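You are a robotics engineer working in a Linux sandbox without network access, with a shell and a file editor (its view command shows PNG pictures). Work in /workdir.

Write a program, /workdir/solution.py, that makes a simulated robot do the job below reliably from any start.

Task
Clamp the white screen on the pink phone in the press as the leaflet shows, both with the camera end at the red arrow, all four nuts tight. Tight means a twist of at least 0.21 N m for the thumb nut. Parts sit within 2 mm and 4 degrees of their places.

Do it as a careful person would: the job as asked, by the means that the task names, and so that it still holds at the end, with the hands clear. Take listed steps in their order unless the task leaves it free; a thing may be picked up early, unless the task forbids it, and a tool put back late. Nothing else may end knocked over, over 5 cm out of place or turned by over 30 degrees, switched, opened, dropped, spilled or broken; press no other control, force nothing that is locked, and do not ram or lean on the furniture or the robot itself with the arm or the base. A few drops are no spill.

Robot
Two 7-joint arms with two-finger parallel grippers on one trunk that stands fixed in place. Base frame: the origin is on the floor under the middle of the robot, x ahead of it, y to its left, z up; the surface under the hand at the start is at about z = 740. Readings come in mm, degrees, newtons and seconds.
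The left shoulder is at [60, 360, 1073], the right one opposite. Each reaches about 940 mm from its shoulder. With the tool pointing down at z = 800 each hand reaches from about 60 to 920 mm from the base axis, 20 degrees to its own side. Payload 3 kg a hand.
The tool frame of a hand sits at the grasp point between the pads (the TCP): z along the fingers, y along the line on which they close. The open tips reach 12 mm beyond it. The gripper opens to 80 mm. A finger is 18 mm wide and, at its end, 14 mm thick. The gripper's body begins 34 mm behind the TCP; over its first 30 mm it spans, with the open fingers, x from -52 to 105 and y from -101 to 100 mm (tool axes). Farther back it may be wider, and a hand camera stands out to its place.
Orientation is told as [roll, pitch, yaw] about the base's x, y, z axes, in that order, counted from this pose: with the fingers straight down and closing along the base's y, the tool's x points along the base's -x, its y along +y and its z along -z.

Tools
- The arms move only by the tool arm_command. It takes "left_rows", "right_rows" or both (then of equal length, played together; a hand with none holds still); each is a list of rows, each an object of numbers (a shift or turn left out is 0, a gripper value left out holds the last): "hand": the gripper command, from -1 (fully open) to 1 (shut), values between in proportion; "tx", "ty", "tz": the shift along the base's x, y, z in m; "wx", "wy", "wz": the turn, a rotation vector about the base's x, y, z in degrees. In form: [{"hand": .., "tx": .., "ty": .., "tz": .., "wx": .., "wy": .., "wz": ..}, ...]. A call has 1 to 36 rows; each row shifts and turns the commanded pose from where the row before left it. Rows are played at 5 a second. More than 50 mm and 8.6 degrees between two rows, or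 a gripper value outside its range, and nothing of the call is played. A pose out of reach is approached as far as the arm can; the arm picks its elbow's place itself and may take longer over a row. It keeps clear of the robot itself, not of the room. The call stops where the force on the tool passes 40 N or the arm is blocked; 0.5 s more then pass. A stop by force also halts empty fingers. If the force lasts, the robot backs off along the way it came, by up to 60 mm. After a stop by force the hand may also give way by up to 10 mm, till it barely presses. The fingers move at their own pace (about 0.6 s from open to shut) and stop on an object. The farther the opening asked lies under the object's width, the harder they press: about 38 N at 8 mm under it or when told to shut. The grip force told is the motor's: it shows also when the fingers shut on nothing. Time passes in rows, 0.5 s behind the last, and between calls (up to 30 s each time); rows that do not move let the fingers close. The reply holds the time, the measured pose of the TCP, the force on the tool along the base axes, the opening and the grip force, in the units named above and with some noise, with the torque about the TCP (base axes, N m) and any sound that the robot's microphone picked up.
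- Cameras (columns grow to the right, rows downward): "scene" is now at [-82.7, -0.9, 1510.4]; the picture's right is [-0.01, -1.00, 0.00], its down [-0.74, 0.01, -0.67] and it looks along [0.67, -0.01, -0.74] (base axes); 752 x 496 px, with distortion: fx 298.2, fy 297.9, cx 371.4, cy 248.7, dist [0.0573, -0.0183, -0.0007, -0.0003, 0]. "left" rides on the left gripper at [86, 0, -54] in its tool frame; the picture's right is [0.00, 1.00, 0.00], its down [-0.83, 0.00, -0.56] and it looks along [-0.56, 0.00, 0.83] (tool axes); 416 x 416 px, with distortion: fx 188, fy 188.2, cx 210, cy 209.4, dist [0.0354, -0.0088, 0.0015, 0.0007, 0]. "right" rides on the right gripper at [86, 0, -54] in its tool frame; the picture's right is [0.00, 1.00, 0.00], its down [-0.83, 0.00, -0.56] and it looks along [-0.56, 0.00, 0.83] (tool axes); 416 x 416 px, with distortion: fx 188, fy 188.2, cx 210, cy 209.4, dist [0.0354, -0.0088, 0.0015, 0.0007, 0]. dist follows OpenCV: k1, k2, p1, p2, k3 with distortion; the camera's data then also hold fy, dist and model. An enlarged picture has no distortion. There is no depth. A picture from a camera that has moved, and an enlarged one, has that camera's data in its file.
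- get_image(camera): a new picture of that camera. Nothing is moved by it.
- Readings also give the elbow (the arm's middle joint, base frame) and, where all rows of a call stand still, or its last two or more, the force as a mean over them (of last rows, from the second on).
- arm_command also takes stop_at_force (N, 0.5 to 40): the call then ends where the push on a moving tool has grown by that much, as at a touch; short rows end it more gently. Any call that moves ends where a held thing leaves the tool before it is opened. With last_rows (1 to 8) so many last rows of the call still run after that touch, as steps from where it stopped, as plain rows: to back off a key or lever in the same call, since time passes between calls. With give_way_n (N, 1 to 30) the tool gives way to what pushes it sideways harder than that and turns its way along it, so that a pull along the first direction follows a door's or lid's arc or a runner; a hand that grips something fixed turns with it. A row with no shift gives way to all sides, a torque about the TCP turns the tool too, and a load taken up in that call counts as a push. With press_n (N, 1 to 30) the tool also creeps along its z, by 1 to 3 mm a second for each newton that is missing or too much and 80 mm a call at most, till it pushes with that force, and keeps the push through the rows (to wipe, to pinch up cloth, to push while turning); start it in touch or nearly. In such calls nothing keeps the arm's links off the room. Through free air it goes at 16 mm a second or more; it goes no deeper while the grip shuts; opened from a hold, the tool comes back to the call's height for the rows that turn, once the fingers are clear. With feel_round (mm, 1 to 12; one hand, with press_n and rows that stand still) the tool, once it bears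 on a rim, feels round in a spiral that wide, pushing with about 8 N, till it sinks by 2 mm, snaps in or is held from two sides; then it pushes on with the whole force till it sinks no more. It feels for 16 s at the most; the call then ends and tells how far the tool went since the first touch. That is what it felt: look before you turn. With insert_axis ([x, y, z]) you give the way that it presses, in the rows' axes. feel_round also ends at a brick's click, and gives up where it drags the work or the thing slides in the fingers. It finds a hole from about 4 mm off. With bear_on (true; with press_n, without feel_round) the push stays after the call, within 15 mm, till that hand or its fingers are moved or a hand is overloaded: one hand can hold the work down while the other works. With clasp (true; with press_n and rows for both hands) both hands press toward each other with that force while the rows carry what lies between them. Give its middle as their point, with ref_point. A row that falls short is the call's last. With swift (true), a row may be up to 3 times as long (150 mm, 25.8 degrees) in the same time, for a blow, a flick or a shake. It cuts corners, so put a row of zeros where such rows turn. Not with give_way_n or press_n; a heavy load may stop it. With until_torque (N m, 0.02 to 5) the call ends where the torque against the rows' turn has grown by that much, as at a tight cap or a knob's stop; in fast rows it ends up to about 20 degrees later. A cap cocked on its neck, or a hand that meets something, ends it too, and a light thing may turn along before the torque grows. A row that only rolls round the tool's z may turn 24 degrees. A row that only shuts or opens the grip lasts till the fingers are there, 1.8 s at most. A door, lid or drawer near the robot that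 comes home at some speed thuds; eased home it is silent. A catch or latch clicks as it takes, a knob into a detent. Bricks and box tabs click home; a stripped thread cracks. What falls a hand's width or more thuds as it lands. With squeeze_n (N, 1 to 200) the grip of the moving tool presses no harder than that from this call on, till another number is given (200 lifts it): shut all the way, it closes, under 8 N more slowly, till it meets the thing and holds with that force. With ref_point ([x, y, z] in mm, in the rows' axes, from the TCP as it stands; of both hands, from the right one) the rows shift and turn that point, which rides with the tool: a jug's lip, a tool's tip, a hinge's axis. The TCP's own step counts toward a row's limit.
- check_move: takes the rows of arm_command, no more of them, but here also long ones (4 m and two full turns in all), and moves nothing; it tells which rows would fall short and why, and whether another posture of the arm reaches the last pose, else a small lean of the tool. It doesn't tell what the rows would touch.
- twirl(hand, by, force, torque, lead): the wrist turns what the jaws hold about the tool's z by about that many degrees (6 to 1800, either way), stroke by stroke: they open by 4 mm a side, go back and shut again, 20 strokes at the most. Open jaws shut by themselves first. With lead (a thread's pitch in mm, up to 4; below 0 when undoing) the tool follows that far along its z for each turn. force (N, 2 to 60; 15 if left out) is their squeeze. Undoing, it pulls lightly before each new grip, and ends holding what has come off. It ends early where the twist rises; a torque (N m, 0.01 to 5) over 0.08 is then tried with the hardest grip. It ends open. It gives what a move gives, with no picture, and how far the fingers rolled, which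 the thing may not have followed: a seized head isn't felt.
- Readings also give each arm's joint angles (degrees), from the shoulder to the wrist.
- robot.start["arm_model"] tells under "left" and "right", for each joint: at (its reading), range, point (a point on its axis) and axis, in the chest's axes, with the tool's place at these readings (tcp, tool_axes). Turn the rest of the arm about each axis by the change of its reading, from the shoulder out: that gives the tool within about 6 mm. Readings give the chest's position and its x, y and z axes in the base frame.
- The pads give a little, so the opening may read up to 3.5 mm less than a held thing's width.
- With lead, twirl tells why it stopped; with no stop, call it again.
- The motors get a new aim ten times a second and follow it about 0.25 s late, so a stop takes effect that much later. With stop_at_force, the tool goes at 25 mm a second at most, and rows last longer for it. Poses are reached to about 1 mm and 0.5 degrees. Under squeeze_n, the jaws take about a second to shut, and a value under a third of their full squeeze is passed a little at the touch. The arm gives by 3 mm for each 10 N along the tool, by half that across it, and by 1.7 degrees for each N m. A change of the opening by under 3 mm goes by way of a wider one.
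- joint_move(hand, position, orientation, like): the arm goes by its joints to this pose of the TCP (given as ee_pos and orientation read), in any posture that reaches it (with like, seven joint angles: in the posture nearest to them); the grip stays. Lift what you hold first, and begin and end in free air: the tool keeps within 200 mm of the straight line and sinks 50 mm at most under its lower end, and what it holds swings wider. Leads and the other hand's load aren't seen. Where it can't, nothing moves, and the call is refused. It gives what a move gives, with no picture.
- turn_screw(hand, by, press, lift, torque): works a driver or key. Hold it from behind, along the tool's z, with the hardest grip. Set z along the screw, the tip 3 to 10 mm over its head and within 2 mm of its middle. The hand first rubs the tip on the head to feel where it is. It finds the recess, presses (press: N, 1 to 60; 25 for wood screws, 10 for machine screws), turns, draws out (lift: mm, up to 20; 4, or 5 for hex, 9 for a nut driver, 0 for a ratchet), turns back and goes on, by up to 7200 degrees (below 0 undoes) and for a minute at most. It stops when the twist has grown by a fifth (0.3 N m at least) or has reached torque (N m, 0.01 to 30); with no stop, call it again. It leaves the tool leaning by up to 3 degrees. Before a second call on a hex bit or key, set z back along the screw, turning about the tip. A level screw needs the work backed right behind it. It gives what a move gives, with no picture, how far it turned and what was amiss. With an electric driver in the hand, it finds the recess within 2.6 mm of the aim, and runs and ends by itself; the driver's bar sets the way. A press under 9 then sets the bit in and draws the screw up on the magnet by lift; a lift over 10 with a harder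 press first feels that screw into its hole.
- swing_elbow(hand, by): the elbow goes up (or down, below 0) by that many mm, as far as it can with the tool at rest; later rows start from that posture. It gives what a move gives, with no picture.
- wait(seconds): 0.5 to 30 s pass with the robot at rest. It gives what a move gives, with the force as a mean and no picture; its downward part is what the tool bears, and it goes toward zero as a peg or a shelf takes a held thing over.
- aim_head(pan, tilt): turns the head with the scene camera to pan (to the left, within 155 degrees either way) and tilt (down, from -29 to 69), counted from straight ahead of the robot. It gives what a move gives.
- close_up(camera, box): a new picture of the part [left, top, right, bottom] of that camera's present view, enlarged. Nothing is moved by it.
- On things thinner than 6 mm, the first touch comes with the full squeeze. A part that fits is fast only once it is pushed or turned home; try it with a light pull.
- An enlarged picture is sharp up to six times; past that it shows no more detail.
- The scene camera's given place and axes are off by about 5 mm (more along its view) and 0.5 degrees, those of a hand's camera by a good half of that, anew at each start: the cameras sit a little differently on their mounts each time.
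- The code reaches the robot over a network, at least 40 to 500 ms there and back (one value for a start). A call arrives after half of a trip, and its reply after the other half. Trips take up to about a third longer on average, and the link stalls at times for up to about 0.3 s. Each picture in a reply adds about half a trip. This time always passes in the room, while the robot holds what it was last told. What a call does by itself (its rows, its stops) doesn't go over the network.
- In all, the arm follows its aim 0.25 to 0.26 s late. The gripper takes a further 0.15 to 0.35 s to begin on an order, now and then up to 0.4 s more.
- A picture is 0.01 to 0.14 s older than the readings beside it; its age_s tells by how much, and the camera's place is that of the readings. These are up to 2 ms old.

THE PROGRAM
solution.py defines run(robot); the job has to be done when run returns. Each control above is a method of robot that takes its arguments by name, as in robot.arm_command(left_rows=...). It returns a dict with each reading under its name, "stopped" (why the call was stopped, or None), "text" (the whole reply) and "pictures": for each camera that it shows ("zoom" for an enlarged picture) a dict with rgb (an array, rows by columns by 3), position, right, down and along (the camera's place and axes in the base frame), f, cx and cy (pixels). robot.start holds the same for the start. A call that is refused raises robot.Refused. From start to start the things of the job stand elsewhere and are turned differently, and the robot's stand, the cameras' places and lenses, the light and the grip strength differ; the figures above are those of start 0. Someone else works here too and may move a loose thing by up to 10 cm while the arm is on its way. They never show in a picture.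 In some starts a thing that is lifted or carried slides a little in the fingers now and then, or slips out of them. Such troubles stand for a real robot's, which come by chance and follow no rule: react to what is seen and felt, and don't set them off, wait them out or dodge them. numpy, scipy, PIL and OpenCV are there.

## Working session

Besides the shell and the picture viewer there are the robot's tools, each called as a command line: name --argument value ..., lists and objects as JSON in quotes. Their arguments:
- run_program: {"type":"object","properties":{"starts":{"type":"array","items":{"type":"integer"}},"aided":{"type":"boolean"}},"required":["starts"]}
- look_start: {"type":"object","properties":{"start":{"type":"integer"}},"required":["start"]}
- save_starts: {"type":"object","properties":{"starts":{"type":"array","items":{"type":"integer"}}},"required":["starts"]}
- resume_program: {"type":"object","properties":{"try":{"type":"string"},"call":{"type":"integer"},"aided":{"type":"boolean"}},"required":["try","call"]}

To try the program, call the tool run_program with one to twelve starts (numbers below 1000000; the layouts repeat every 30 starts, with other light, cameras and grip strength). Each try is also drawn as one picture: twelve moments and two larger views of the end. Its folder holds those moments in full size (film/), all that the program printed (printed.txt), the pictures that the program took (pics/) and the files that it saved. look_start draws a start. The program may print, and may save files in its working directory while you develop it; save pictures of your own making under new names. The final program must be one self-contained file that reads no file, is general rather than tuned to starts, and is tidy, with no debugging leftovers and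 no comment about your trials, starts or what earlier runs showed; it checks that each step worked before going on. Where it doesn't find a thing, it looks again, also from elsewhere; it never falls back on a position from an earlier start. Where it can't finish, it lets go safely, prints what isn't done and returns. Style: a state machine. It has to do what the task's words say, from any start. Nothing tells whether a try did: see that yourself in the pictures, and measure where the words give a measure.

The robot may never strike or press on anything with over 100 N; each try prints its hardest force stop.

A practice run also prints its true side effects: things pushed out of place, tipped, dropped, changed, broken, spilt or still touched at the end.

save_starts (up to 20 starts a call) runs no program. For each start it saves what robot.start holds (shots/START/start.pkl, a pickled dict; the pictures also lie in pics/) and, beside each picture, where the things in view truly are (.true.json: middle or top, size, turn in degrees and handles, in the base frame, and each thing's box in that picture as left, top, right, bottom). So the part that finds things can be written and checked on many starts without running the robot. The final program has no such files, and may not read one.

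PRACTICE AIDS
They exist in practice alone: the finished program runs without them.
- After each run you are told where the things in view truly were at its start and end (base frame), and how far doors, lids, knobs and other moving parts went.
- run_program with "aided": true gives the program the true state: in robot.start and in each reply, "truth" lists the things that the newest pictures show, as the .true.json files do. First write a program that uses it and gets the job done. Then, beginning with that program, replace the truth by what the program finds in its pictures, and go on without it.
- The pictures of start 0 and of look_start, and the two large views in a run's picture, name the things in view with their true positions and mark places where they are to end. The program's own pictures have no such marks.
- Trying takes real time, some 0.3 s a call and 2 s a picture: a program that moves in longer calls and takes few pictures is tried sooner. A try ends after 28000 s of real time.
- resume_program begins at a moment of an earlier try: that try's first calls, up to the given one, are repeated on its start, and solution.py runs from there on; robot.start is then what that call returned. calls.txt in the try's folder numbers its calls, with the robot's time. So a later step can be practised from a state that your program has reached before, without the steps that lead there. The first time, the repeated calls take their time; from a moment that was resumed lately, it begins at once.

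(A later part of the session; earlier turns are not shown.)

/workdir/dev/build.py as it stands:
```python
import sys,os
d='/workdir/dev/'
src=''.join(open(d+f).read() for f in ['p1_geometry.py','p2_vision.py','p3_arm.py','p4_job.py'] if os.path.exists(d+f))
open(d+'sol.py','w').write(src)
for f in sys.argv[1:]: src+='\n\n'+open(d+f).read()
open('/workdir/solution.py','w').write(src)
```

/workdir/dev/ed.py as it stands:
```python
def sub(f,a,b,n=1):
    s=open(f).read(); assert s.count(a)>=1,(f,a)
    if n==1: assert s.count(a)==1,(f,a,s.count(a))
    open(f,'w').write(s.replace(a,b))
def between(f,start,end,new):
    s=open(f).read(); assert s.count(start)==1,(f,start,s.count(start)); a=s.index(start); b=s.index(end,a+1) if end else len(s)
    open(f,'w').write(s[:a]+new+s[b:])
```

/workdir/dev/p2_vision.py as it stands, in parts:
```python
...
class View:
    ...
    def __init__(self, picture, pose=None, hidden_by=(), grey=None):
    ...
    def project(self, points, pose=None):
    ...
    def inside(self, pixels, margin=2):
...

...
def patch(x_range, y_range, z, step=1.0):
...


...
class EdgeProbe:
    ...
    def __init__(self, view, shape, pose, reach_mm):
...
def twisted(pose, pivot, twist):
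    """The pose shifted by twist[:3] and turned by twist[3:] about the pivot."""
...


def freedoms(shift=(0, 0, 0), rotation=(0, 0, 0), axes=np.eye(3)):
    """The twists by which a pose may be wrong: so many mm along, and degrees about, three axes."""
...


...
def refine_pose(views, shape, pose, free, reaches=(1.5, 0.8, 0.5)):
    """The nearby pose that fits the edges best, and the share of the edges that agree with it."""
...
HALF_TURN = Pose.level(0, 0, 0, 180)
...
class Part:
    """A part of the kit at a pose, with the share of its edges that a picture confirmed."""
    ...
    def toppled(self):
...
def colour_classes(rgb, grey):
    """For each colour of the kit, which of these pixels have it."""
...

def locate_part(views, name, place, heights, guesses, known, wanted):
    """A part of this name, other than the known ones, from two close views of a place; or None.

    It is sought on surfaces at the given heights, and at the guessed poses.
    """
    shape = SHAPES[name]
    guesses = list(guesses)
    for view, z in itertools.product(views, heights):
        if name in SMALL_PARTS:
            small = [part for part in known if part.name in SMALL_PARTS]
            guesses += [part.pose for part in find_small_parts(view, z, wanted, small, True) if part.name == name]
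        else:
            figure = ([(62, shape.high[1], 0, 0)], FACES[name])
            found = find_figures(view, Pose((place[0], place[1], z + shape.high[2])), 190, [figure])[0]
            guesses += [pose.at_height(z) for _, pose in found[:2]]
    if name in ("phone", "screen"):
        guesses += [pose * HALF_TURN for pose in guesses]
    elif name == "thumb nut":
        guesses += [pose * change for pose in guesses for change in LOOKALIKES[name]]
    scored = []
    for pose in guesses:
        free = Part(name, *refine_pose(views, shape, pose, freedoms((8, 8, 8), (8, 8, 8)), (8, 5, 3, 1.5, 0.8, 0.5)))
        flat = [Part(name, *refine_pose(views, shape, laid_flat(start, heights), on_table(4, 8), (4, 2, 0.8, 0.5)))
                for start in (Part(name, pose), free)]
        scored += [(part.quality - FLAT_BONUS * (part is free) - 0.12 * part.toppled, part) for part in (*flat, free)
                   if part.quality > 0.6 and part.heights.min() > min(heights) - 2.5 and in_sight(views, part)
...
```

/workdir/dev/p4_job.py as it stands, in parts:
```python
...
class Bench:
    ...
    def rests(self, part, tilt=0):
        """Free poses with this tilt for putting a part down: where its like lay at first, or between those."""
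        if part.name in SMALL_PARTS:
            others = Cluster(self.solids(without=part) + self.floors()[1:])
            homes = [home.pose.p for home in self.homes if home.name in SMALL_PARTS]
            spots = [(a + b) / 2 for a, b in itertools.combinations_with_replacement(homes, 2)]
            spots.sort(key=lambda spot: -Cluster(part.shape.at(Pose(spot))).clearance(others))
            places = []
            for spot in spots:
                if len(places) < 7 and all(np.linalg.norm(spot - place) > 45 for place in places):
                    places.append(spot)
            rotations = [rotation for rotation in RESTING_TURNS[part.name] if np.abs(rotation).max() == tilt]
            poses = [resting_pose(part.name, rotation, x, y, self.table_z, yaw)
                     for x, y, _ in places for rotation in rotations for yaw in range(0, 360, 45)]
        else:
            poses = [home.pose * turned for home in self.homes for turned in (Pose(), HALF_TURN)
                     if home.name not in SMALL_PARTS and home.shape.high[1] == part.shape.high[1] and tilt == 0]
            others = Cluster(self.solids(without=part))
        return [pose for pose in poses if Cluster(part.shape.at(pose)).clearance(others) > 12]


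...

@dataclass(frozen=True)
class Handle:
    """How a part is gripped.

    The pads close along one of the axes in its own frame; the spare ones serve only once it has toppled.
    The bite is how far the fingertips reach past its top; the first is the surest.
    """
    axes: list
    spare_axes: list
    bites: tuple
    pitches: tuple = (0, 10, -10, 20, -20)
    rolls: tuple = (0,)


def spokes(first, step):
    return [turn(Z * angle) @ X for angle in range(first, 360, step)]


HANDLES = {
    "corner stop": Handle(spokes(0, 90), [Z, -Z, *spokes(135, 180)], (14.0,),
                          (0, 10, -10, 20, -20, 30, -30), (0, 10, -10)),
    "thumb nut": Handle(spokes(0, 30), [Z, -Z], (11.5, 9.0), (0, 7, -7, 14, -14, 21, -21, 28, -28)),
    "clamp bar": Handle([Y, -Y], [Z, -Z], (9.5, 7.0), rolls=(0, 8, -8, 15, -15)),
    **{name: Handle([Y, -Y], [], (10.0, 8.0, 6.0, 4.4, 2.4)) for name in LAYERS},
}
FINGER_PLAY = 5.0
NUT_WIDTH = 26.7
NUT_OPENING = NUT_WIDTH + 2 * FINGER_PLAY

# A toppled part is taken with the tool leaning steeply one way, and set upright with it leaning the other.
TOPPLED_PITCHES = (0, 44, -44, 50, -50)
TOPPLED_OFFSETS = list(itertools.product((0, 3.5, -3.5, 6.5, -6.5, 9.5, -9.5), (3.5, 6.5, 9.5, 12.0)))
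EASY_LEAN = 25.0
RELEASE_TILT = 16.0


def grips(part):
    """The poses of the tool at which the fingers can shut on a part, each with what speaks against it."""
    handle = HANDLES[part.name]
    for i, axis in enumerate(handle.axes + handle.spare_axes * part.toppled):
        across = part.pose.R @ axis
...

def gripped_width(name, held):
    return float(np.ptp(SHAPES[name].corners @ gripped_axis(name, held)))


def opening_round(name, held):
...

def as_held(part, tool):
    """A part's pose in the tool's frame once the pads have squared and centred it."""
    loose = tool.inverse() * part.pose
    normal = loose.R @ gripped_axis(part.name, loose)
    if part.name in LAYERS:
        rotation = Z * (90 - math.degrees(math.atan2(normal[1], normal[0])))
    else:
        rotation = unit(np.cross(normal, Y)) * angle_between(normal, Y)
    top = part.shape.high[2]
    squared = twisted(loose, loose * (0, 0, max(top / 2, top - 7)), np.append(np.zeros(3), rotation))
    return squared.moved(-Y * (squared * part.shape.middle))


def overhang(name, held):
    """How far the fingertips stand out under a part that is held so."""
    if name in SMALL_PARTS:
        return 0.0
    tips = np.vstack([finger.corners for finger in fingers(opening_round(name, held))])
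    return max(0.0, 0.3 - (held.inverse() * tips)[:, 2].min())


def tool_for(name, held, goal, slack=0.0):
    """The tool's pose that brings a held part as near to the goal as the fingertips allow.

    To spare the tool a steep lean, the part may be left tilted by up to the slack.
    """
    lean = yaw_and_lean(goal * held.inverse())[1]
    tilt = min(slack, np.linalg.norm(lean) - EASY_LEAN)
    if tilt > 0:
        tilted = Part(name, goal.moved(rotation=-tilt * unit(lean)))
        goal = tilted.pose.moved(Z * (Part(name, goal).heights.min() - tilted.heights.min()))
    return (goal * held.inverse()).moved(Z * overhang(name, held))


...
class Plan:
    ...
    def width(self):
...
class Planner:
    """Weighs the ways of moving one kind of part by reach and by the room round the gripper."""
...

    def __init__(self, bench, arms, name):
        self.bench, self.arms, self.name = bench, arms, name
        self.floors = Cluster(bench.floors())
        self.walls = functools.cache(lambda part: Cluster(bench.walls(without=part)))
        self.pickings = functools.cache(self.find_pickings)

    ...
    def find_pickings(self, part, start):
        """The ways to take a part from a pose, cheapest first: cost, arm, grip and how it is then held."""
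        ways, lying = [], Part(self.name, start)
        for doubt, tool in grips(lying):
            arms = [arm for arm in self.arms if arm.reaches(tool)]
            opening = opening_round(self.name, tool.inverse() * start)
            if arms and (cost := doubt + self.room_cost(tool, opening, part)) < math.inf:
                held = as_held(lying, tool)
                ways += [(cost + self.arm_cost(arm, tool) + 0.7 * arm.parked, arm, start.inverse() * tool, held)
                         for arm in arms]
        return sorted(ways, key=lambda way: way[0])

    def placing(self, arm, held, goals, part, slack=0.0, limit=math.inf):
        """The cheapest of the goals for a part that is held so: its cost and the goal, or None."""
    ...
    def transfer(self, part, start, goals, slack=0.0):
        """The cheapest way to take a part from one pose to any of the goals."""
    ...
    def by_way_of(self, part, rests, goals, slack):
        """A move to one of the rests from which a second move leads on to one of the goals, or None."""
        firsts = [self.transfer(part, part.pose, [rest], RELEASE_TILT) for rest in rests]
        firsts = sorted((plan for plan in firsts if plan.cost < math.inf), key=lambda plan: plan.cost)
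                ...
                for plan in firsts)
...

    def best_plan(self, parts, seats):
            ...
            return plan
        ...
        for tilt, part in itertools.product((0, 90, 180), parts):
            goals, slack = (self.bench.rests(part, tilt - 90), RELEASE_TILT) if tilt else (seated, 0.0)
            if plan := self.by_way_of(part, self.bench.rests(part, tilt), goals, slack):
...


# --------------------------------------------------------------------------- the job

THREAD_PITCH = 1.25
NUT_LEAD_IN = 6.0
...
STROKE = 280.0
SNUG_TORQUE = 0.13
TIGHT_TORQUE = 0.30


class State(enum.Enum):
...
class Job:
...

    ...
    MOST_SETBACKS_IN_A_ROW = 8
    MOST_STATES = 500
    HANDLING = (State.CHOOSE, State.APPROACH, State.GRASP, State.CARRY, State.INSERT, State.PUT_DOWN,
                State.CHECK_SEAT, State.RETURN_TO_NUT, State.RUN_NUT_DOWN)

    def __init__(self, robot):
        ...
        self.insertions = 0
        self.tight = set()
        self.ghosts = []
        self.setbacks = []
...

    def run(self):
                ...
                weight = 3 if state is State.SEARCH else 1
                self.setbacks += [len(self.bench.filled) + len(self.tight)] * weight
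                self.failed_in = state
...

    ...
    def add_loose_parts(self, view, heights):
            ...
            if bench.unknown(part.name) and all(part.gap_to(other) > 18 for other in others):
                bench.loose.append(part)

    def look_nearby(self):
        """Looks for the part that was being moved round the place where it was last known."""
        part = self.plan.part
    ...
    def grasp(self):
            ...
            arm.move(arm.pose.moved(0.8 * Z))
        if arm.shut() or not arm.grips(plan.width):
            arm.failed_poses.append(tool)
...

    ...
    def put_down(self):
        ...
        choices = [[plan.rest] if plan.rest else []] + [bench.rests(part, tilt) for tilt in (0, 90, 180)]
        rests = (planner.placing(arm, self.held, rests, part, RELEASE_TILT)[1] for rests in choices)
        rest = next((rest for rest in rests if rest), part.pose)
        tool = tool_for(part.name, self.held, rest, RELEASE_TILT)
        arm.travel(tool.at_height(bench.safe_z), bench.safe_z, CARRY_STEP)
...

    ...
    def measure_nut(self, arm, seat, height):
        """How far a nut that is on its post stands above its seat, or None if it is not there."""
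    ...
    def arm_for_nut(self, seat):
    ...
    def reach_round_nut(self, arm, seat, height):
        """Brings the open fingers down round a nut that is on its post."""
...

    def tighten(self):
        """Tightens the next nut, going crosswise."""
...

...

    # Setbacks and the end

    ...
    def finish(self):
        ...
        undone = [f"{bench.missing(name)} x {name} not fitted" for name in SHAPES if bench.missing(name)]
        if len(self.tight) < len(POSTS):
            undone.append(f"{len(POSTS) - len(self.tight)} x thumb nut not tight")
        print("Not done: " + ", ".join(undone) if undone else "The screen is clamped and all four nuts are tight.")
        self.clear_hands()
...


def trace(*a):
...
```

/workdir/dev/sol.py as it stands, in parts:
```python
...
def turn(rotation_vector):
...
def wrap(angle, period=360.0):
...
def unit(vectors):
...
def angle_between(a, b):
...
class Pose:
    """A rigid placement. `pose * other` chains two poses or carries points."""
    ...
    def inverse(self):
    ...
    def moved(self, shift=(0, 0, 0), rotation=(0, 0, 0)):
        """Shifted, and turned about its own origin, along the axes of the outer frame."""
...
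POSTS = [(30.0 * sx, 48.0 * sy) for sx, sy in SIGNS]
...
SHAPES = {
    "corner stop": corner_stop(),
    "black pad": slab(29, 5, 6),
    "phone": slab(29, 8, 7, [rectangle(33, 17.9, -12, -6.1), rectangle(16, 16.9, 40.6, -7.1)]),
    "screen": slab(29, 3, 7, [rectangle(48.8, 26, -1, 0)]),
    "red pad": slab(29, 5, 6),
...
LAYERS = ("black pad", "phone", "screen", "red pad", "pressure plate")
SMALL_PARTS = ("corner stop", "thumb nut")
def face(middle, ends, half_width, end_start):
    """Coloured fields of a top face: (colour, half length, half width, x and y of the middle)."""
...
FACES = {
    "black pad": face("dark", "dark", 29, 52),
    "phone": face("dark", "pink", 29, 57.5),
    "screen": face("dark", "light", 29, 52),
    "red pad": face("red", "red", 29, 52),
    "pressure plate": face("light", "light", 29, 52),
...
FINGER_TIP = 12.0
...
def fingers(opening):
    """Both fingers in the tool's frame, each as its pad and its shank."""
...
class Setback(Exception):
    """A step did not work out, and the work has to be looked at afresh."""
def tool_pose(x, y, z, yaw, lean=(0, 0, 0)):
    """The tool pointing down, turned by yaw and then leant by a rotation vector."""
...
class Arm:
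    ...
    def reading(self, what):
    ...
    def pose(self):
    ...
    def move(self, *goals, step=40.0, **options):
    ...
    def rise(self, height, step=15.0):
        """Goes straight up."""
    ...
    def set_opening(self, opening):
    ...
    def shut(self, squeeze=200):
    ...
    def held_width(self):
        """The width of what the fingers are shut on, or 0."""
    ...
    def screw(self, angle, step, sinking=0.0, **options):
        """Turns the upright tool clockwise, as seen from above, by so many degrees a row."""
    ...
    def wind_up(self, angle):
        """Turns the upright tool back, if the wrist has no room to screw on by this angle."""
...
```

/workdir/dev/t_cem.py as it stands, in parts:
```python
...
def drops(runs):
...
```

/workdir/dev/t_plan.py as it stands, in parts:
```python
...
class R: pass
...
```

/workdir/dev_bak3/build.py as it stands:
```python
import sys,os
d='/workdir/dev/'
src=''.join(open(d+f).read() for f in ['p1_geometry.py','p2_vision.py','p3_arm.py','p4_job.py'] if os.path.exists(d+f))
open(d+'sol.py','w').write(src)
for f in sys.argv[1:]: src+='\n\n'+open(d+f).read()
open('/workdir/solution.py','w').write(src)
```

View /tmp/a.png

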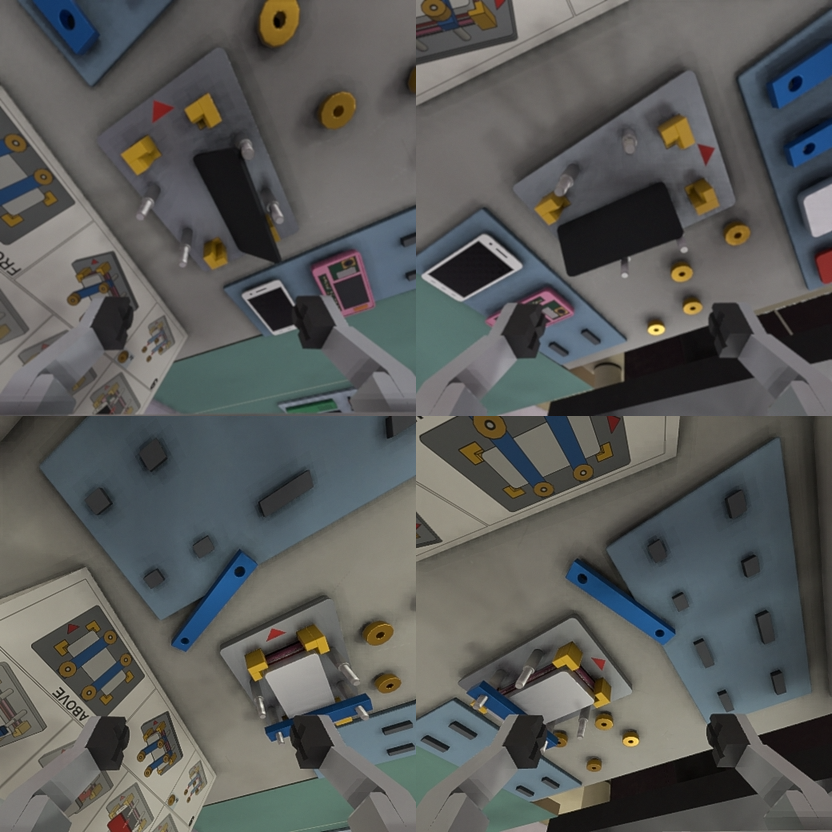

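```bash
cd /workdir/dev; cat > e9.py <<'EOF'
from ed import *
f='p2_vision.py'
sub(f,'def locate_part(views','''def slanted_guesses(views, name, place, floor):
    """Poses round a place, at any slant, at which a flat part's colours and outline suit the views best.

    Random poses are bred with one another for a number of rounds.
    """
    shape, random = SHAPES[name], np.random.default_rng(0)
    half_x, half_y, half_z = shape.high - shape.middle
    fields = [(colour, patch((x - 0.9 * along, x + 0.9 * along), (-across, across), half_z, max(across, 6.0)))
              for colour, along, across, x, _ in FACES[name]]
    rim = np.array([(x, side * half_y, half_z, 0, side, 0) for x in np.linspace(-50, 50, 7) for side in (1, -1)]
                   + [(side * half_x, y * half_y, half_z, side, 0, 0) for y in (-0.6, 0, 0.6) for side in (1, -1)])
    points = np.vstack([rim[:, :3] - 2.5 * rim[:, 3:], rim[:, :3] + 2.5 * rim[:, 3:]] + [field for _, field in fields])
    ends = np.cumsum([len(rim), len(rim)] + [len(field) for _, field in fields])[:-1]

    def suitability(values):
        rotations = Rotation.from_euler("xyz", values[:, 3:], degrees=True).as_matrix()
        placed = points @ rotations.transpose(0, 2, 1) + values[:, None, :3]
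        scores = -1.0 * (placed[..., 2].min(axis=1) < floor - 3)
        for view in views:
            pixels = view.project(placed).astype(np.float32)
            inner, outer, *seen = np.split(cv2.remap(view.rgb, pixels, None, cv2.INTER_LINEAR), ends, axis=1)
            edges = np.tanh(3 * np.linalg.norm(inner - outer, axis=2) / ((inner + outer).mean(axis=2) + 20))
            shares = [colour_classes(rgb, view.grey)[colour].mean(axis=1) for (colour, _), rgb in zip(fields, seen)]
            scores += (0.3 + edges.mean(axis=1)) * np.mean(shares, axis=0) * view.inside(pixels).mean(axis=1)
        return scores

    middle = np.array([place[0], place[1], floor + 28, 0, 0, 0])
    spread = np.array([120, 120, 26, 85, 35, 90])
    values = middle + spread * random.uniform(-1, 1, (30000, 6))
    families = []
    for index in np.argsort(-suitability(values))[:2000]:
        if len(families) < 30 and all(np.abs((values[index] - other) / spread).max() > 0.3 for other in families):
            families.append(values[index])
    families = np.array(families)
    for size in np.geomspace(1, 0.08, 24):
        steps = random.normal(size=(len(families), 120, 6)) * size * np.array([10, 10, 10, 18, 10, 10])
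        steps[:, 0] = 0
        young = families[:, None] + steps
        scores = suitability(young.reshape(-1, 6)).reshape(len(families), -1)
        families = young[np.arange(len(families)), scores.argmax(axis=1)]
    return [Pose(best[:3], Rotation.from_euler("xyz", best[3:], degrees=True).as_matrix()) * Pose(-shape.middle)
            for best in families[np.argsort(-scores.max(axis=1))[:4]]]


def locate_part(views''')
EOF
python3 e9.py; python3 build.py dbg.py; cat > t_cem2.py <<'EOF'
from t_cem import *
for run,k,name,place,V,tr,_ in drops(['029_start7','029_start1']):
    if k in (46,59,89,101) or k>106 and name=='clamp bar': continue
    t=time.time(); G=slanted_guesses(V,name,place,740.); t1=time.time()-t
    out=[]
    for g in G:
        p=Part(name,*refine_pose(V,SHAPES[name],g,freedoms((8,8,8),(8,8,8)),(5,3,1.5,.8,.5)))
        out.append(f'{np.linalg.norm(Part(name,g).middle-tr[0]):.0f}>{np.linalg.norm(p.middle-tr[0]):.0f}mm t{p.pose.tilt:.0f} q{p.quality:.2f}')
    print(k,name,tr[2],f'{t1:.1f}s',out,flush=True)
EOF
timeout 500 python3 t_cem2.py
```

```text
63 black pad 47 4.3s ['3>4mm t43 q0.76', '3>4mm t43 q0.76', '3>4mm t43 q0.76', '3>4mm t43 q0.76']
66 black pad 47 4.4s ['3>3mm t42 q0.68', '3>3mm t42 q0.67', '3>3mm t42 q0.67', '3>3mm t42 q0.67']
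73 black pad 47 4.1s ['3>3mm t43 q0.68', '4>1mm t132 q0.97', '3>3mm t43 q0.70', '3>3mm t43 q0.69']
86 black pad 47 3.4s ['3>3mm t42 q0.70', '3>3mm t42 q0.71', '3>3mm t42 q0.71', '3>3mm t42 q0.71']
88 black pad 47 3.8s ['3>3mm t42 q0.59', '3>3mm t42 q0.58', '3>3mm t42 q0.57', '3>3mm t42 q0.57']
90 black pad 47 4.3s ['3>3mm t42 q0.60', '3>3mm t42 q0.60', '3>3mm t42 q0.64', '2>1mm t47 q0.95']
93 black pad 47 4.4s ['3>3mm t42 q0.68', '3>3mm t42 q0.67', '3>3mm t42 q0.68', '3>3mm t42 q0.68']
110 black pad 47 4.4s ['3>3mm t42 q0.69', '3>3mm t42 q0.69', '3>3mm t42 q0.68', '3>3mm t42 q0.68']
127 black pad 47 4.0s ['3>2mm t43 q0.71', '3>2mm t43 q0.71', '3>2mm t43 q0.71', '3>2mm t43 q0.71']
44 phone 2 4.4s ['8>5mm t12 q0.43', '8>7mm t8 q0.33', '8>5mm t12 q0.42', '5>1mm t1 q0.88']
57 screen 19 4.2s ['3>1mm t19 q0.63', '2>3mm t20 q0.61', '2>1mm t19 q0.79', '1>3mm t21 q0.61']
69 red pad 17 4.3s ['1>1mm t17 q0.97', '1>1mm t17 q0.97', '1>1mm t17 q0.97', '1>1mm t17 q0.97']
87 clamp bar 168 4.8s ['2>1mm t11 q0.97', '2>1mm t11 q0.97', '2>1mm t11 q0.97', '2>1mm t11 q0.97']
99 clamp bar 10 4.4s ['1>1mm t20 q0.81', '9>0mm t14 q0.82', '207>216mm t35 q0.52', '207>219mm t37 q0.45']
```

```bash
cd /workdir/dev; cat > e10.py <<'EOF'
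from ed import *
f='p2_vision.py'
sub(f,'''    rim = np.array([(x, side * half_y, half_z, 0, side, 0) for x in np.linspace(-50, 50, 7) for side in (1, -1)]
                   + [(side * half_x, y * half_y, half_z, side, 0, 0) for y in (-0.6, 0, 0.6) for side in (1, -1)])
''','''    rim = np.array([(x, side * half_y, 0, 0, side, 0) for x in np.linspace(-50, 50, 7) for side in (1, -1)]
                   + [(side * half_x, y * half_y, 0, side, 0, 0) for y in (-0.6, 0, 0.6) for side in (1, -1)])
''')
sub(f,'''    if name in ("phone", "screen"):
        guesses += [pose * HALF_TURN for pose in guesses]
''','''    if name not in SMALL_PARTS:
        guesses += slanted_guesses(views, name, place, min(heights))
    if name in ("phone", "screen"):
        guesses += [pose * HALF_TURN for pose in guesses]
''')
sub(f,'''    return [Pose(best[:3], Rotation.from_euler("xyz", best[3:], degrees=True).as_matrix()) * Pose(-shape.middle)
            for best in families[np.argsort(-scores.max(axis=1))[:4]]]
''','''    families[:, 3:5] = wrap(families[:, 3:5], 180)
    return [Pose(best[:3], Rotation.from_euler("xyz", best[3:], degrees=True).as_matrix()) * Pose(-shape.middle)
            for best in families[np.argsort(-scores.max(axis=1))[:4]]]
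''')
f='p4_job.py'
between(f,'@dataclass(frozen=True)\nclass Handle','def gripped_width','''@dataclass(frozen=True)
class Handle:
    """How a part is gripped.

    The pads close along one of the axes in its own frame; the spare ones serve only once it has toppled.
    The bite is how far the fingertips reach past its top; the first is the surest.
    If it has to be put down for a new grip, it may be let go at a tilt from which it falls into place.
    """
    axes: list
    spare_axes: list
    release_tilt: float
    bites: tuple
    pitches: tuple = (0, 10, -10, 20, -20)
    rolls: tuple = (0,)


def spokes(first, step):
    return [turn(Z * angle) @ X for angle in range(first, 360, step)]


HANDLES = {
    "corner stop": Handle(spokes(0, 90), [Z, -Z, *spokes(135, 180)], 16.0, (14.0,),
                          (0, 10, -10, 20, -20, 30, -30), (0, 10, -10)),
    "thumb nut": Handle(spokes(0, 30), [Z, -Z], 16.0, (11.5, 9.0), (0, 7, -7, 14, -14, 21, -21, 28, -28)),
    "clamp bar": Handle([Y, -Y], [Z, -Z], 70.0, (9.5, 7.0), rolls=(0, 8, -8, 15, -15)),
    **{name: Handle([Y, -Y], [Z, -Z], 70.0, (10.0, 8.0, 6.0, 4.4, 2.4)) for name in LAYERS},
}
FINGER_PLAY = 5.0
NUT_WIDTH = 26.7
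NUT_OPENING = NUT_WIDTH + 2 * FINGER_PLAY

# A toppled stop or nut is taken with the tool leaning steeply one way, and set upright with it leaning the other.
TOPPLED_PITCHES = (0, 44, -44, 50, -50)
TOPPLED_OFFSETS = list(itertools.product((0, 3.5, -3.5, 6.5, -6.5, 9.5, -9.5), (3.5, 6.5, 9.5, 12.0)))
EASY_LEAN = 30.0


def closing_lines(part, axes, steepest):
    """Those axes that lie level enough, each with its slope and the upright tool that closes along it."""
    for axis in axes:
        across = part.pose.R @ axis
        slope = 90 - angle_between(across, Z)
        if abs(slope) <= steepest:
            yield axis, slope, tool_pose(*part.middle, math.degrees(math.atan2(across[1], across[0])) - 90)


def plain_grips(part):
    """The poses of the tool at which the fingers can shut on a part, each with what speaks against it."""
    handle = HANDLES[part.name]
    if part.toppled:
        yield from righting_grips(part) if part.name in SMALL_PARTS else ()
        return
    for axis, slope, facing in closing_lines(part, handle.axes, 35):
        rolls = handle.rolls + (-float(np.clip(slope, -16, 16)),) * (abs(slope) > 4)
        for pitch, roll, bite in itertools.product(handle.pitches, rolls, handle.bites):
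            tool = facing * Pose(-Z * part.shape.middle[2], turn(Y * pitch) @ turn(X * roll))
            least_bite = bite - abs(part.pose.R @ axis @ tool.R[:, 2]) * np.ptp(part.shape.corners @ axis) / 2
            if least_bite > 2:
                yield (handle.bites[0] - least_bite) / 2, tool * Pose(Z * (bite - FINGER_TIP))


def righting_grips(part):
    """The grips on a toppled stop or nut."""
    handle = HANDLES[part.name]
    for doubt, axes in ((0, handle.axes), (2, handle.spare_axes)):
        for _, slope, facing in closing_lines(part, axes, 35):
            squared = facing * Pose(R=turn(-X * np.clip(slope, -16, 16)))
            for pitch, (aside, up) in itertools.product(TOPPLED_PITCHES, TOPPLED_OFFSETS):
                yield (doubt + (aside ** 2 + up ** 2) / 25 + abs(slope) / 10,
                       squared * Pose((aside, 0, -up), turn(Y * pitch)))


def rescue_grips(part):
    """The grips that get a flat part out of a corner: shallow, off its middle, or on its upper edge."""
    _, half_width, thickness = part.shape.high
    for axis, slope, facing in closing_lines(part, [Y, -Y, Z, -Z], 55):
        rolls = [roll for roll in range(-30, 31, 10) if abs(slope + roll) < (30 if axis[2] else 16)]
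        for roll, pitch, offset in itertools.product(rolls, (0, 20, -20), (0, 16, -16, 32, -32)):
            tool = facing * Pose(R=turn(Y * pitch) @ turn(X * roll))
            section = np.array([(offset, y, z) for y in (-half_width, half_width) for z in (0, thickness)])
            faces = (tool.inverse() * part.pose * section[np.argsort(section @ axis)]).reshape(2, 2, 3)
            tops, bottoms = np.array([face[np.argsort(face[:, 2])] for face in faces]).transpose(1, 0, 2)
            for bite in (3.0, 5.0, 8.0, 12.0):
                x, y, _ = tops.mean(axis=0) + unit((bottoms - tops).mean(axis=0)) * min(bite, 2 * half_width) / 2
                yield (12 / bite + abs(offset) / 10 + abs(slope + roll) / 5,
                       tool * Pose((x, y, tops[:, 2].max() + bite - FINGER_TIP)))


def gripped_axis(name, held):
    return max(HANDLES[name].axes + HANDLES[name].spare_axes, key=lambda axis: axis @ held.R[1])


''')
between(f,'def as_held(part, tool):','def tool_for','''def as_held(part, tool):
    """A part's pose in the tool's frame once the pads have squared and centred it."""
    loose = tool.inverse() * part.pose
    axis = gripped_axis(part.name, loose)
    normal = loose.R @ axis
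    if part.name in LAYERS and not axis[2]:
        rotation = Z * (90 - math.degrees(math.atan2(normal[1], normal[0])))
    else:
        rotation = unit(np.cross(normal, Y)) * angle_between(normal, Y)
    squared = twisted(loose, 7 * Z, np.append(np.zeros(3), rotation))
    return squared.moved(-Y * (squared * part.shape.middle))


def overhang(name, held):
    """How far the fingertips stand out under a flat part that is held across its width."""
    if name in SMALL_PARTS or gripped_axis(name, held)[2]:
        return 0.0
    tips = np.vstack([finger.corners for finger in fingers(opening_round(name, held))])
    return max(0.0, 0.3 - (held.inverse() * tips)[:, 2].min())


''')
sub(f,'''    def __init__(self, bench, arms, name):
        self.bench, self.arms, self.name = bench, arms, name
''','''    def __init__(self, bench, arms, name, grips=plain_grips):
        self.bench, self.arms, self.name, self.grips = bench, arms, name, grips
        self.slack = HANDLES[name].release_tilt
''')
sub(f,'for doubt, tool in grips(lying):','for doubt, tool in self.grips(lying):')
sub(f,'self.transfer(part, part.pose, [rest], RELEASE_TILT)','self.transfer(part, part.pose, [rest], self.slack)')
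between(f,'''            goals, slack = (self.bench.rests''','''

# --------------------------------------------------------------------------- the job''','''            goals, slack = (self.bench.rests(part, tilt - 90), self.slack) if tilt else (seated, 0.0)
            if plan := self.by_way_of(part, self.bench.rests(part, tilt), goals, slack):
                return plan
        if self.name in SMALL_PARTS:
            return None
        rescuer = Planner(self.bench, self.arms, self.name, rescue_grips)
        plans = [rescuer.transfer(part, part.pose, self.bench.rests(part), self.slack) for part in parts]
        return min((plan for plan in plans if plan.cost < math.inf), key=lambda plan: plan.cost, default=None)
''')
sub(f,'''planner.placing(arm, self.held, rests, part, RELEASE_TILT)[1]''','''planner.placing(arm, self.held, rests, part, planner.slack)[1]''')
sub(f,'''tool_for(part.name, self.held, rest, RELEASE_TILT)''','''tool_for(part.name, self.held, rest, planner.slack)''')
sub(f,'''        bench.loose.append(part)
        arm.rise(bench.safe_z, step=10)
''','''        bench.loose.append(part)
        arm.move(arm.pose * Pose(-20 * Z), step=5)
        arm.rise(bench.safe_z, step=10)
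''')
sub(f,'home.shape.high[1] == part.shape.high[1]','home.shape.high[1] >= part.shape.high[1]')
sub(f,'''        if arm.shut() or not arm.grips(plan.width):''','''        if arm.shut() or not (arm.grips(plan.width) if plan.seat else arm.held_width()):''')
# tightening
sub(f,'''SNUG_TORQUE = 0.13
TIGHT_TORQUE = 0.30
''','''SNUG_TORQUE = 0.13
TIGHT_TORQUE = 0.23
AMPLE_TORQUE = 0.33
''')
sub(f,'''        self.tight = set()
''','''        self.twists = {self.bench.steps[-1][i]: [] for i in (0, 2, 1, 3)}
''')
sub(f,'''self.setbacks += [len(self.bench.filled) + len(self.tight)] * weight''','''self.setbacks += [len(self.bench.filled) - len(self.slack_nuts())] * weight''')
between(f,'''    def tighten(self):''','''    # Setbacks and the end''','''    def slack_nuts(self):
        """The seats of the nuts that have yet to prove tight in a second or later round."""
        return [seat for seat, twists in self.twists.items() if len(twists) < 2 or twists[-1] < TIGHT_TORQUE]

    def tighten(self):
        """Tightens the next nut, going crosswise round after round."""
        seat = min(self.slack_nuts(), key=lambda seat: len(self.twists[seat]), default=None)
        if seat is None or len(self.twists[seat]) == self.MOST_ROUNDS:
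            return State.FINISH
        arm = self.arm_for_nut(seat)
        self.reach_round_nut(arm, seat, 0)
        twist = self.tightening_stroke(arm)
        if twist < AMPLE_TORQUE:
            twist = max(twist, self.tightening_stroke(arm))
        height = self.measure_nut(arm, seat, 0)
        if height is not None and height > 4:
            raise Setback("a nut is stuck above the bar")
        arm.rise(self.bench.safe_z)
        self.twists[seat].append(twist)
        return State.TIGHTEN

    def tightening_stroke(self, arm):
        """Takes up the slack, then turns in small steps till the twist is ample or the nut forces the pads apart.

        Returns the greatest twist that the nut has stood.
        """
        arm.wind_up(130)
        if arm.shut() or not arm.grips(NUT_WIDTH):
            raise Setback("the fingers did not shut on a nut")
        readings, narrowest, twist = [], math.inf, 0.0
        arm.screw(80, 3, until_torque=SNUG_TORQUE)
        while len(readings) < 22 and twist < AMPLE_TORQUE and arm.opening < narrowest + 1.2:
            narrowest = min(narrowest, arm.opening)
            arm.screw(2, 2)
            readings.append(arm.reading("ft_torque")[2])
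            twist = max(twist, sum(readings[-2:]) / 2)
        trace(f'twists {twist:.2f} {readings}')
        arm.set_opening(NUT_OPENING)
        return twist

''')
sub(f,'''    MOST_STATES = 500
''','''    MOST_STATES = 500
    MOST_ROUNDS = 6
''')
sub(f,'''        if len(self.tight) < len(POSTS):
            undone.append(f"{len(POSTS) - len(self.tight)} x thumb nut not tight")
''','''        if self.slack_nuts():
            undone.append(f"{len(self.slack_nuts())} x thumb nut not proved tight")
''')
EOF
python3 e10.py; grep -n "RELEASE_TILT\|self.tight\b" p4_job.py; python3 build.py dbg.py; timeout 500 python3 t_cem2.py; cat t_plan.py
```

```text
63 black pad 47 4.2s ['1>4mm t43 q0.76', '0>4mm t43 q0.74', '1>2mm t48 q0.86', '1>2mm t48 q0.86']
66 black pad 47 4.1s ['2>2mm t44 q0.72', '2>1mm t47 q0.97', '3>1mm t47 q0.97', '2>2mm t45 q0.72']
73 black pad 47 3.4s ['3>1mm t48 q0.97', '3>1mm t48 q0.97', '2>3mm t43 q0.71', '3>1mm t48 q0.97']
86 black pad 47 4.5s ['2>3mm t42 q0.70', '2>1mm t47 q0.97', '2>3mm t42 q0.71', '2>1mm t47 q0.97']
88 black pad 47 3.9s ['2>1mm t47 q0.94', '3>1mm t47 q0.94', '3>2mm t43 q0.56', '3>3mm t42 q0.57']
90 black pad 47 3.4s ['2>1mm t47 q0.94', '2>1mm t47 q0.95', '2>1mm t47 q0.96', '2>1mm t47 q0.96']
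93 black pad 47 3.1s ['2>2mm t44 q0.71', '2>1mm t47 q0.97', '2>3mm t42 q0.68', '1>1mm t47 q0.97']
110 black pad 47 3.5s ['2>1mm t47 q0.97', '3>1mm t47 q0.97', '2>2mm t44 q0.70', '2>1mm t47 q0.97']
127 black pad 47 3.1s ['2>2mm t43 q0.72', '2>2mm t43 q0.73', '2>1mm t48 q0.97', '3>2mm t43 q0.74']
44 phone 2 3.2s ['8>6mm t13 q0.38', '8>10mm t10 q0.38', '8>8mm t10 q0.33', '3>1mm t1 q0.57']
57 screen 19 3.1s ['3>1mm t19 q0.77', '1>1mm t19 q0.78', '3>1mm t19 q0.78', '1>1mm t19 q0.78']
69 red pad 17 3.3s ['1>1mm t17 q0.97', '1>1mm t17 q0.97', '2>1mm t17 q0.97', '1>1mm t17 q0.97']
87 clamp bar 168 4.1s ['93>93mm t1 q0.96', '93>93mm t1 q0.96', '2>1mm t11 q0.97', '92>93mm t1 q0.96']
99 clamp bar 10 4.0s ['204>192mm t39 q0.55', '205>206mm t55 q0.47', '205>203mm t46 q0.51', '207>216mm t35 q0.51']
import sys,time,json,geo,sol
from sol import *
from t_scene import truth
class R: pass
NAMES={'corner stop':'corner stop','black rubber pad':'black pad','pink phone body':'phone','white phone screen':'screen','red rubber pad':'red pad','pressure plate':'pressure plate','clamp bar':'clamp bar','thumb nut':'thumb nut'}
PRESS_AT={0:(715,-20,879,-42,-10),1:(677,30,853,-4,-11.7),2:(723,-14,873,45,-1.5),3:(673,32,846,11,3.3),4:(623,37,798,98,-7.2),5:(616,-122,764,-192,-2),6:(669,-81,823,-82,-2.8),7:(667,-82,804,-67,-11),8:(712,-64,881,-123,-10),9:(618,-16,740,-3,-.5)}
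import pickle
for s in eval(sys.argv[1]):
    r=R(); r.start=pickle.load(open(f'/workdir/shots/{s}/start.pkl','rb')); job=Job(r); b=job.bench
    v=View(geo.load(f'007_start{s}')[1]); x,y,lx,ly,lyaw=PRESS_AT[s]
    b.press=Pose.level(x,y,754,-90); b.leaflet=Pose.level(lx,ly,740,lyaw)
    job.add_loose_parts(v,b.support_heights[:1]); b.homes=[Part(p.name,p.pose) for p in b.loose]
    if len(sys.argv)>2:
        rng=np.random.default_rng(s+int(sys.argv[2]))
        for name in SMALL_PARTS:
            p=[p for p in b.loose if p.name==name][rng.integers(4)]; rot=RESTING_TURNS[name][rng.integers(1,len(RESTING_TURNS[name]))]
            p.pose=resting_pose(name,rot,*p.middle[:2],740,rng.uniform(0,360)); print(name,rot,p.middle.round())
    t0=time.time(); o=[]
    for a in job.arms: a.parked=True
    while b.open_seats():
        try: st=job.choose()
        except Setback as e: o.append(str(e)); break
        if st is not State.APPROACH: o.append(st.name); break
        p=job.plan; t=p.part.pose*p.grip
        for a in job.arms: a.parked=a is not p.arm
        o.append(f"{p.part.name.split()[-1][:4]} {p.arm.name[0]}{p.cost:.1f}"+(f" L{np.linalg.norm(yaw_and_lean(t)[1]):.0f}" if np.linalg.norm(yaw_and_lean(t)[1])>1 else '')+(' REST' if p.rest else ''))
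        if p.rest: p.part.pose=p.rest; o[-1]+=f' t{p.rest.tilt:.0f}'
        else: b.loose.remove(p.part); b.filled[p.seat]=p.seat.pose
    print(s,round(time.time()-t0),'|'.join(o))
```

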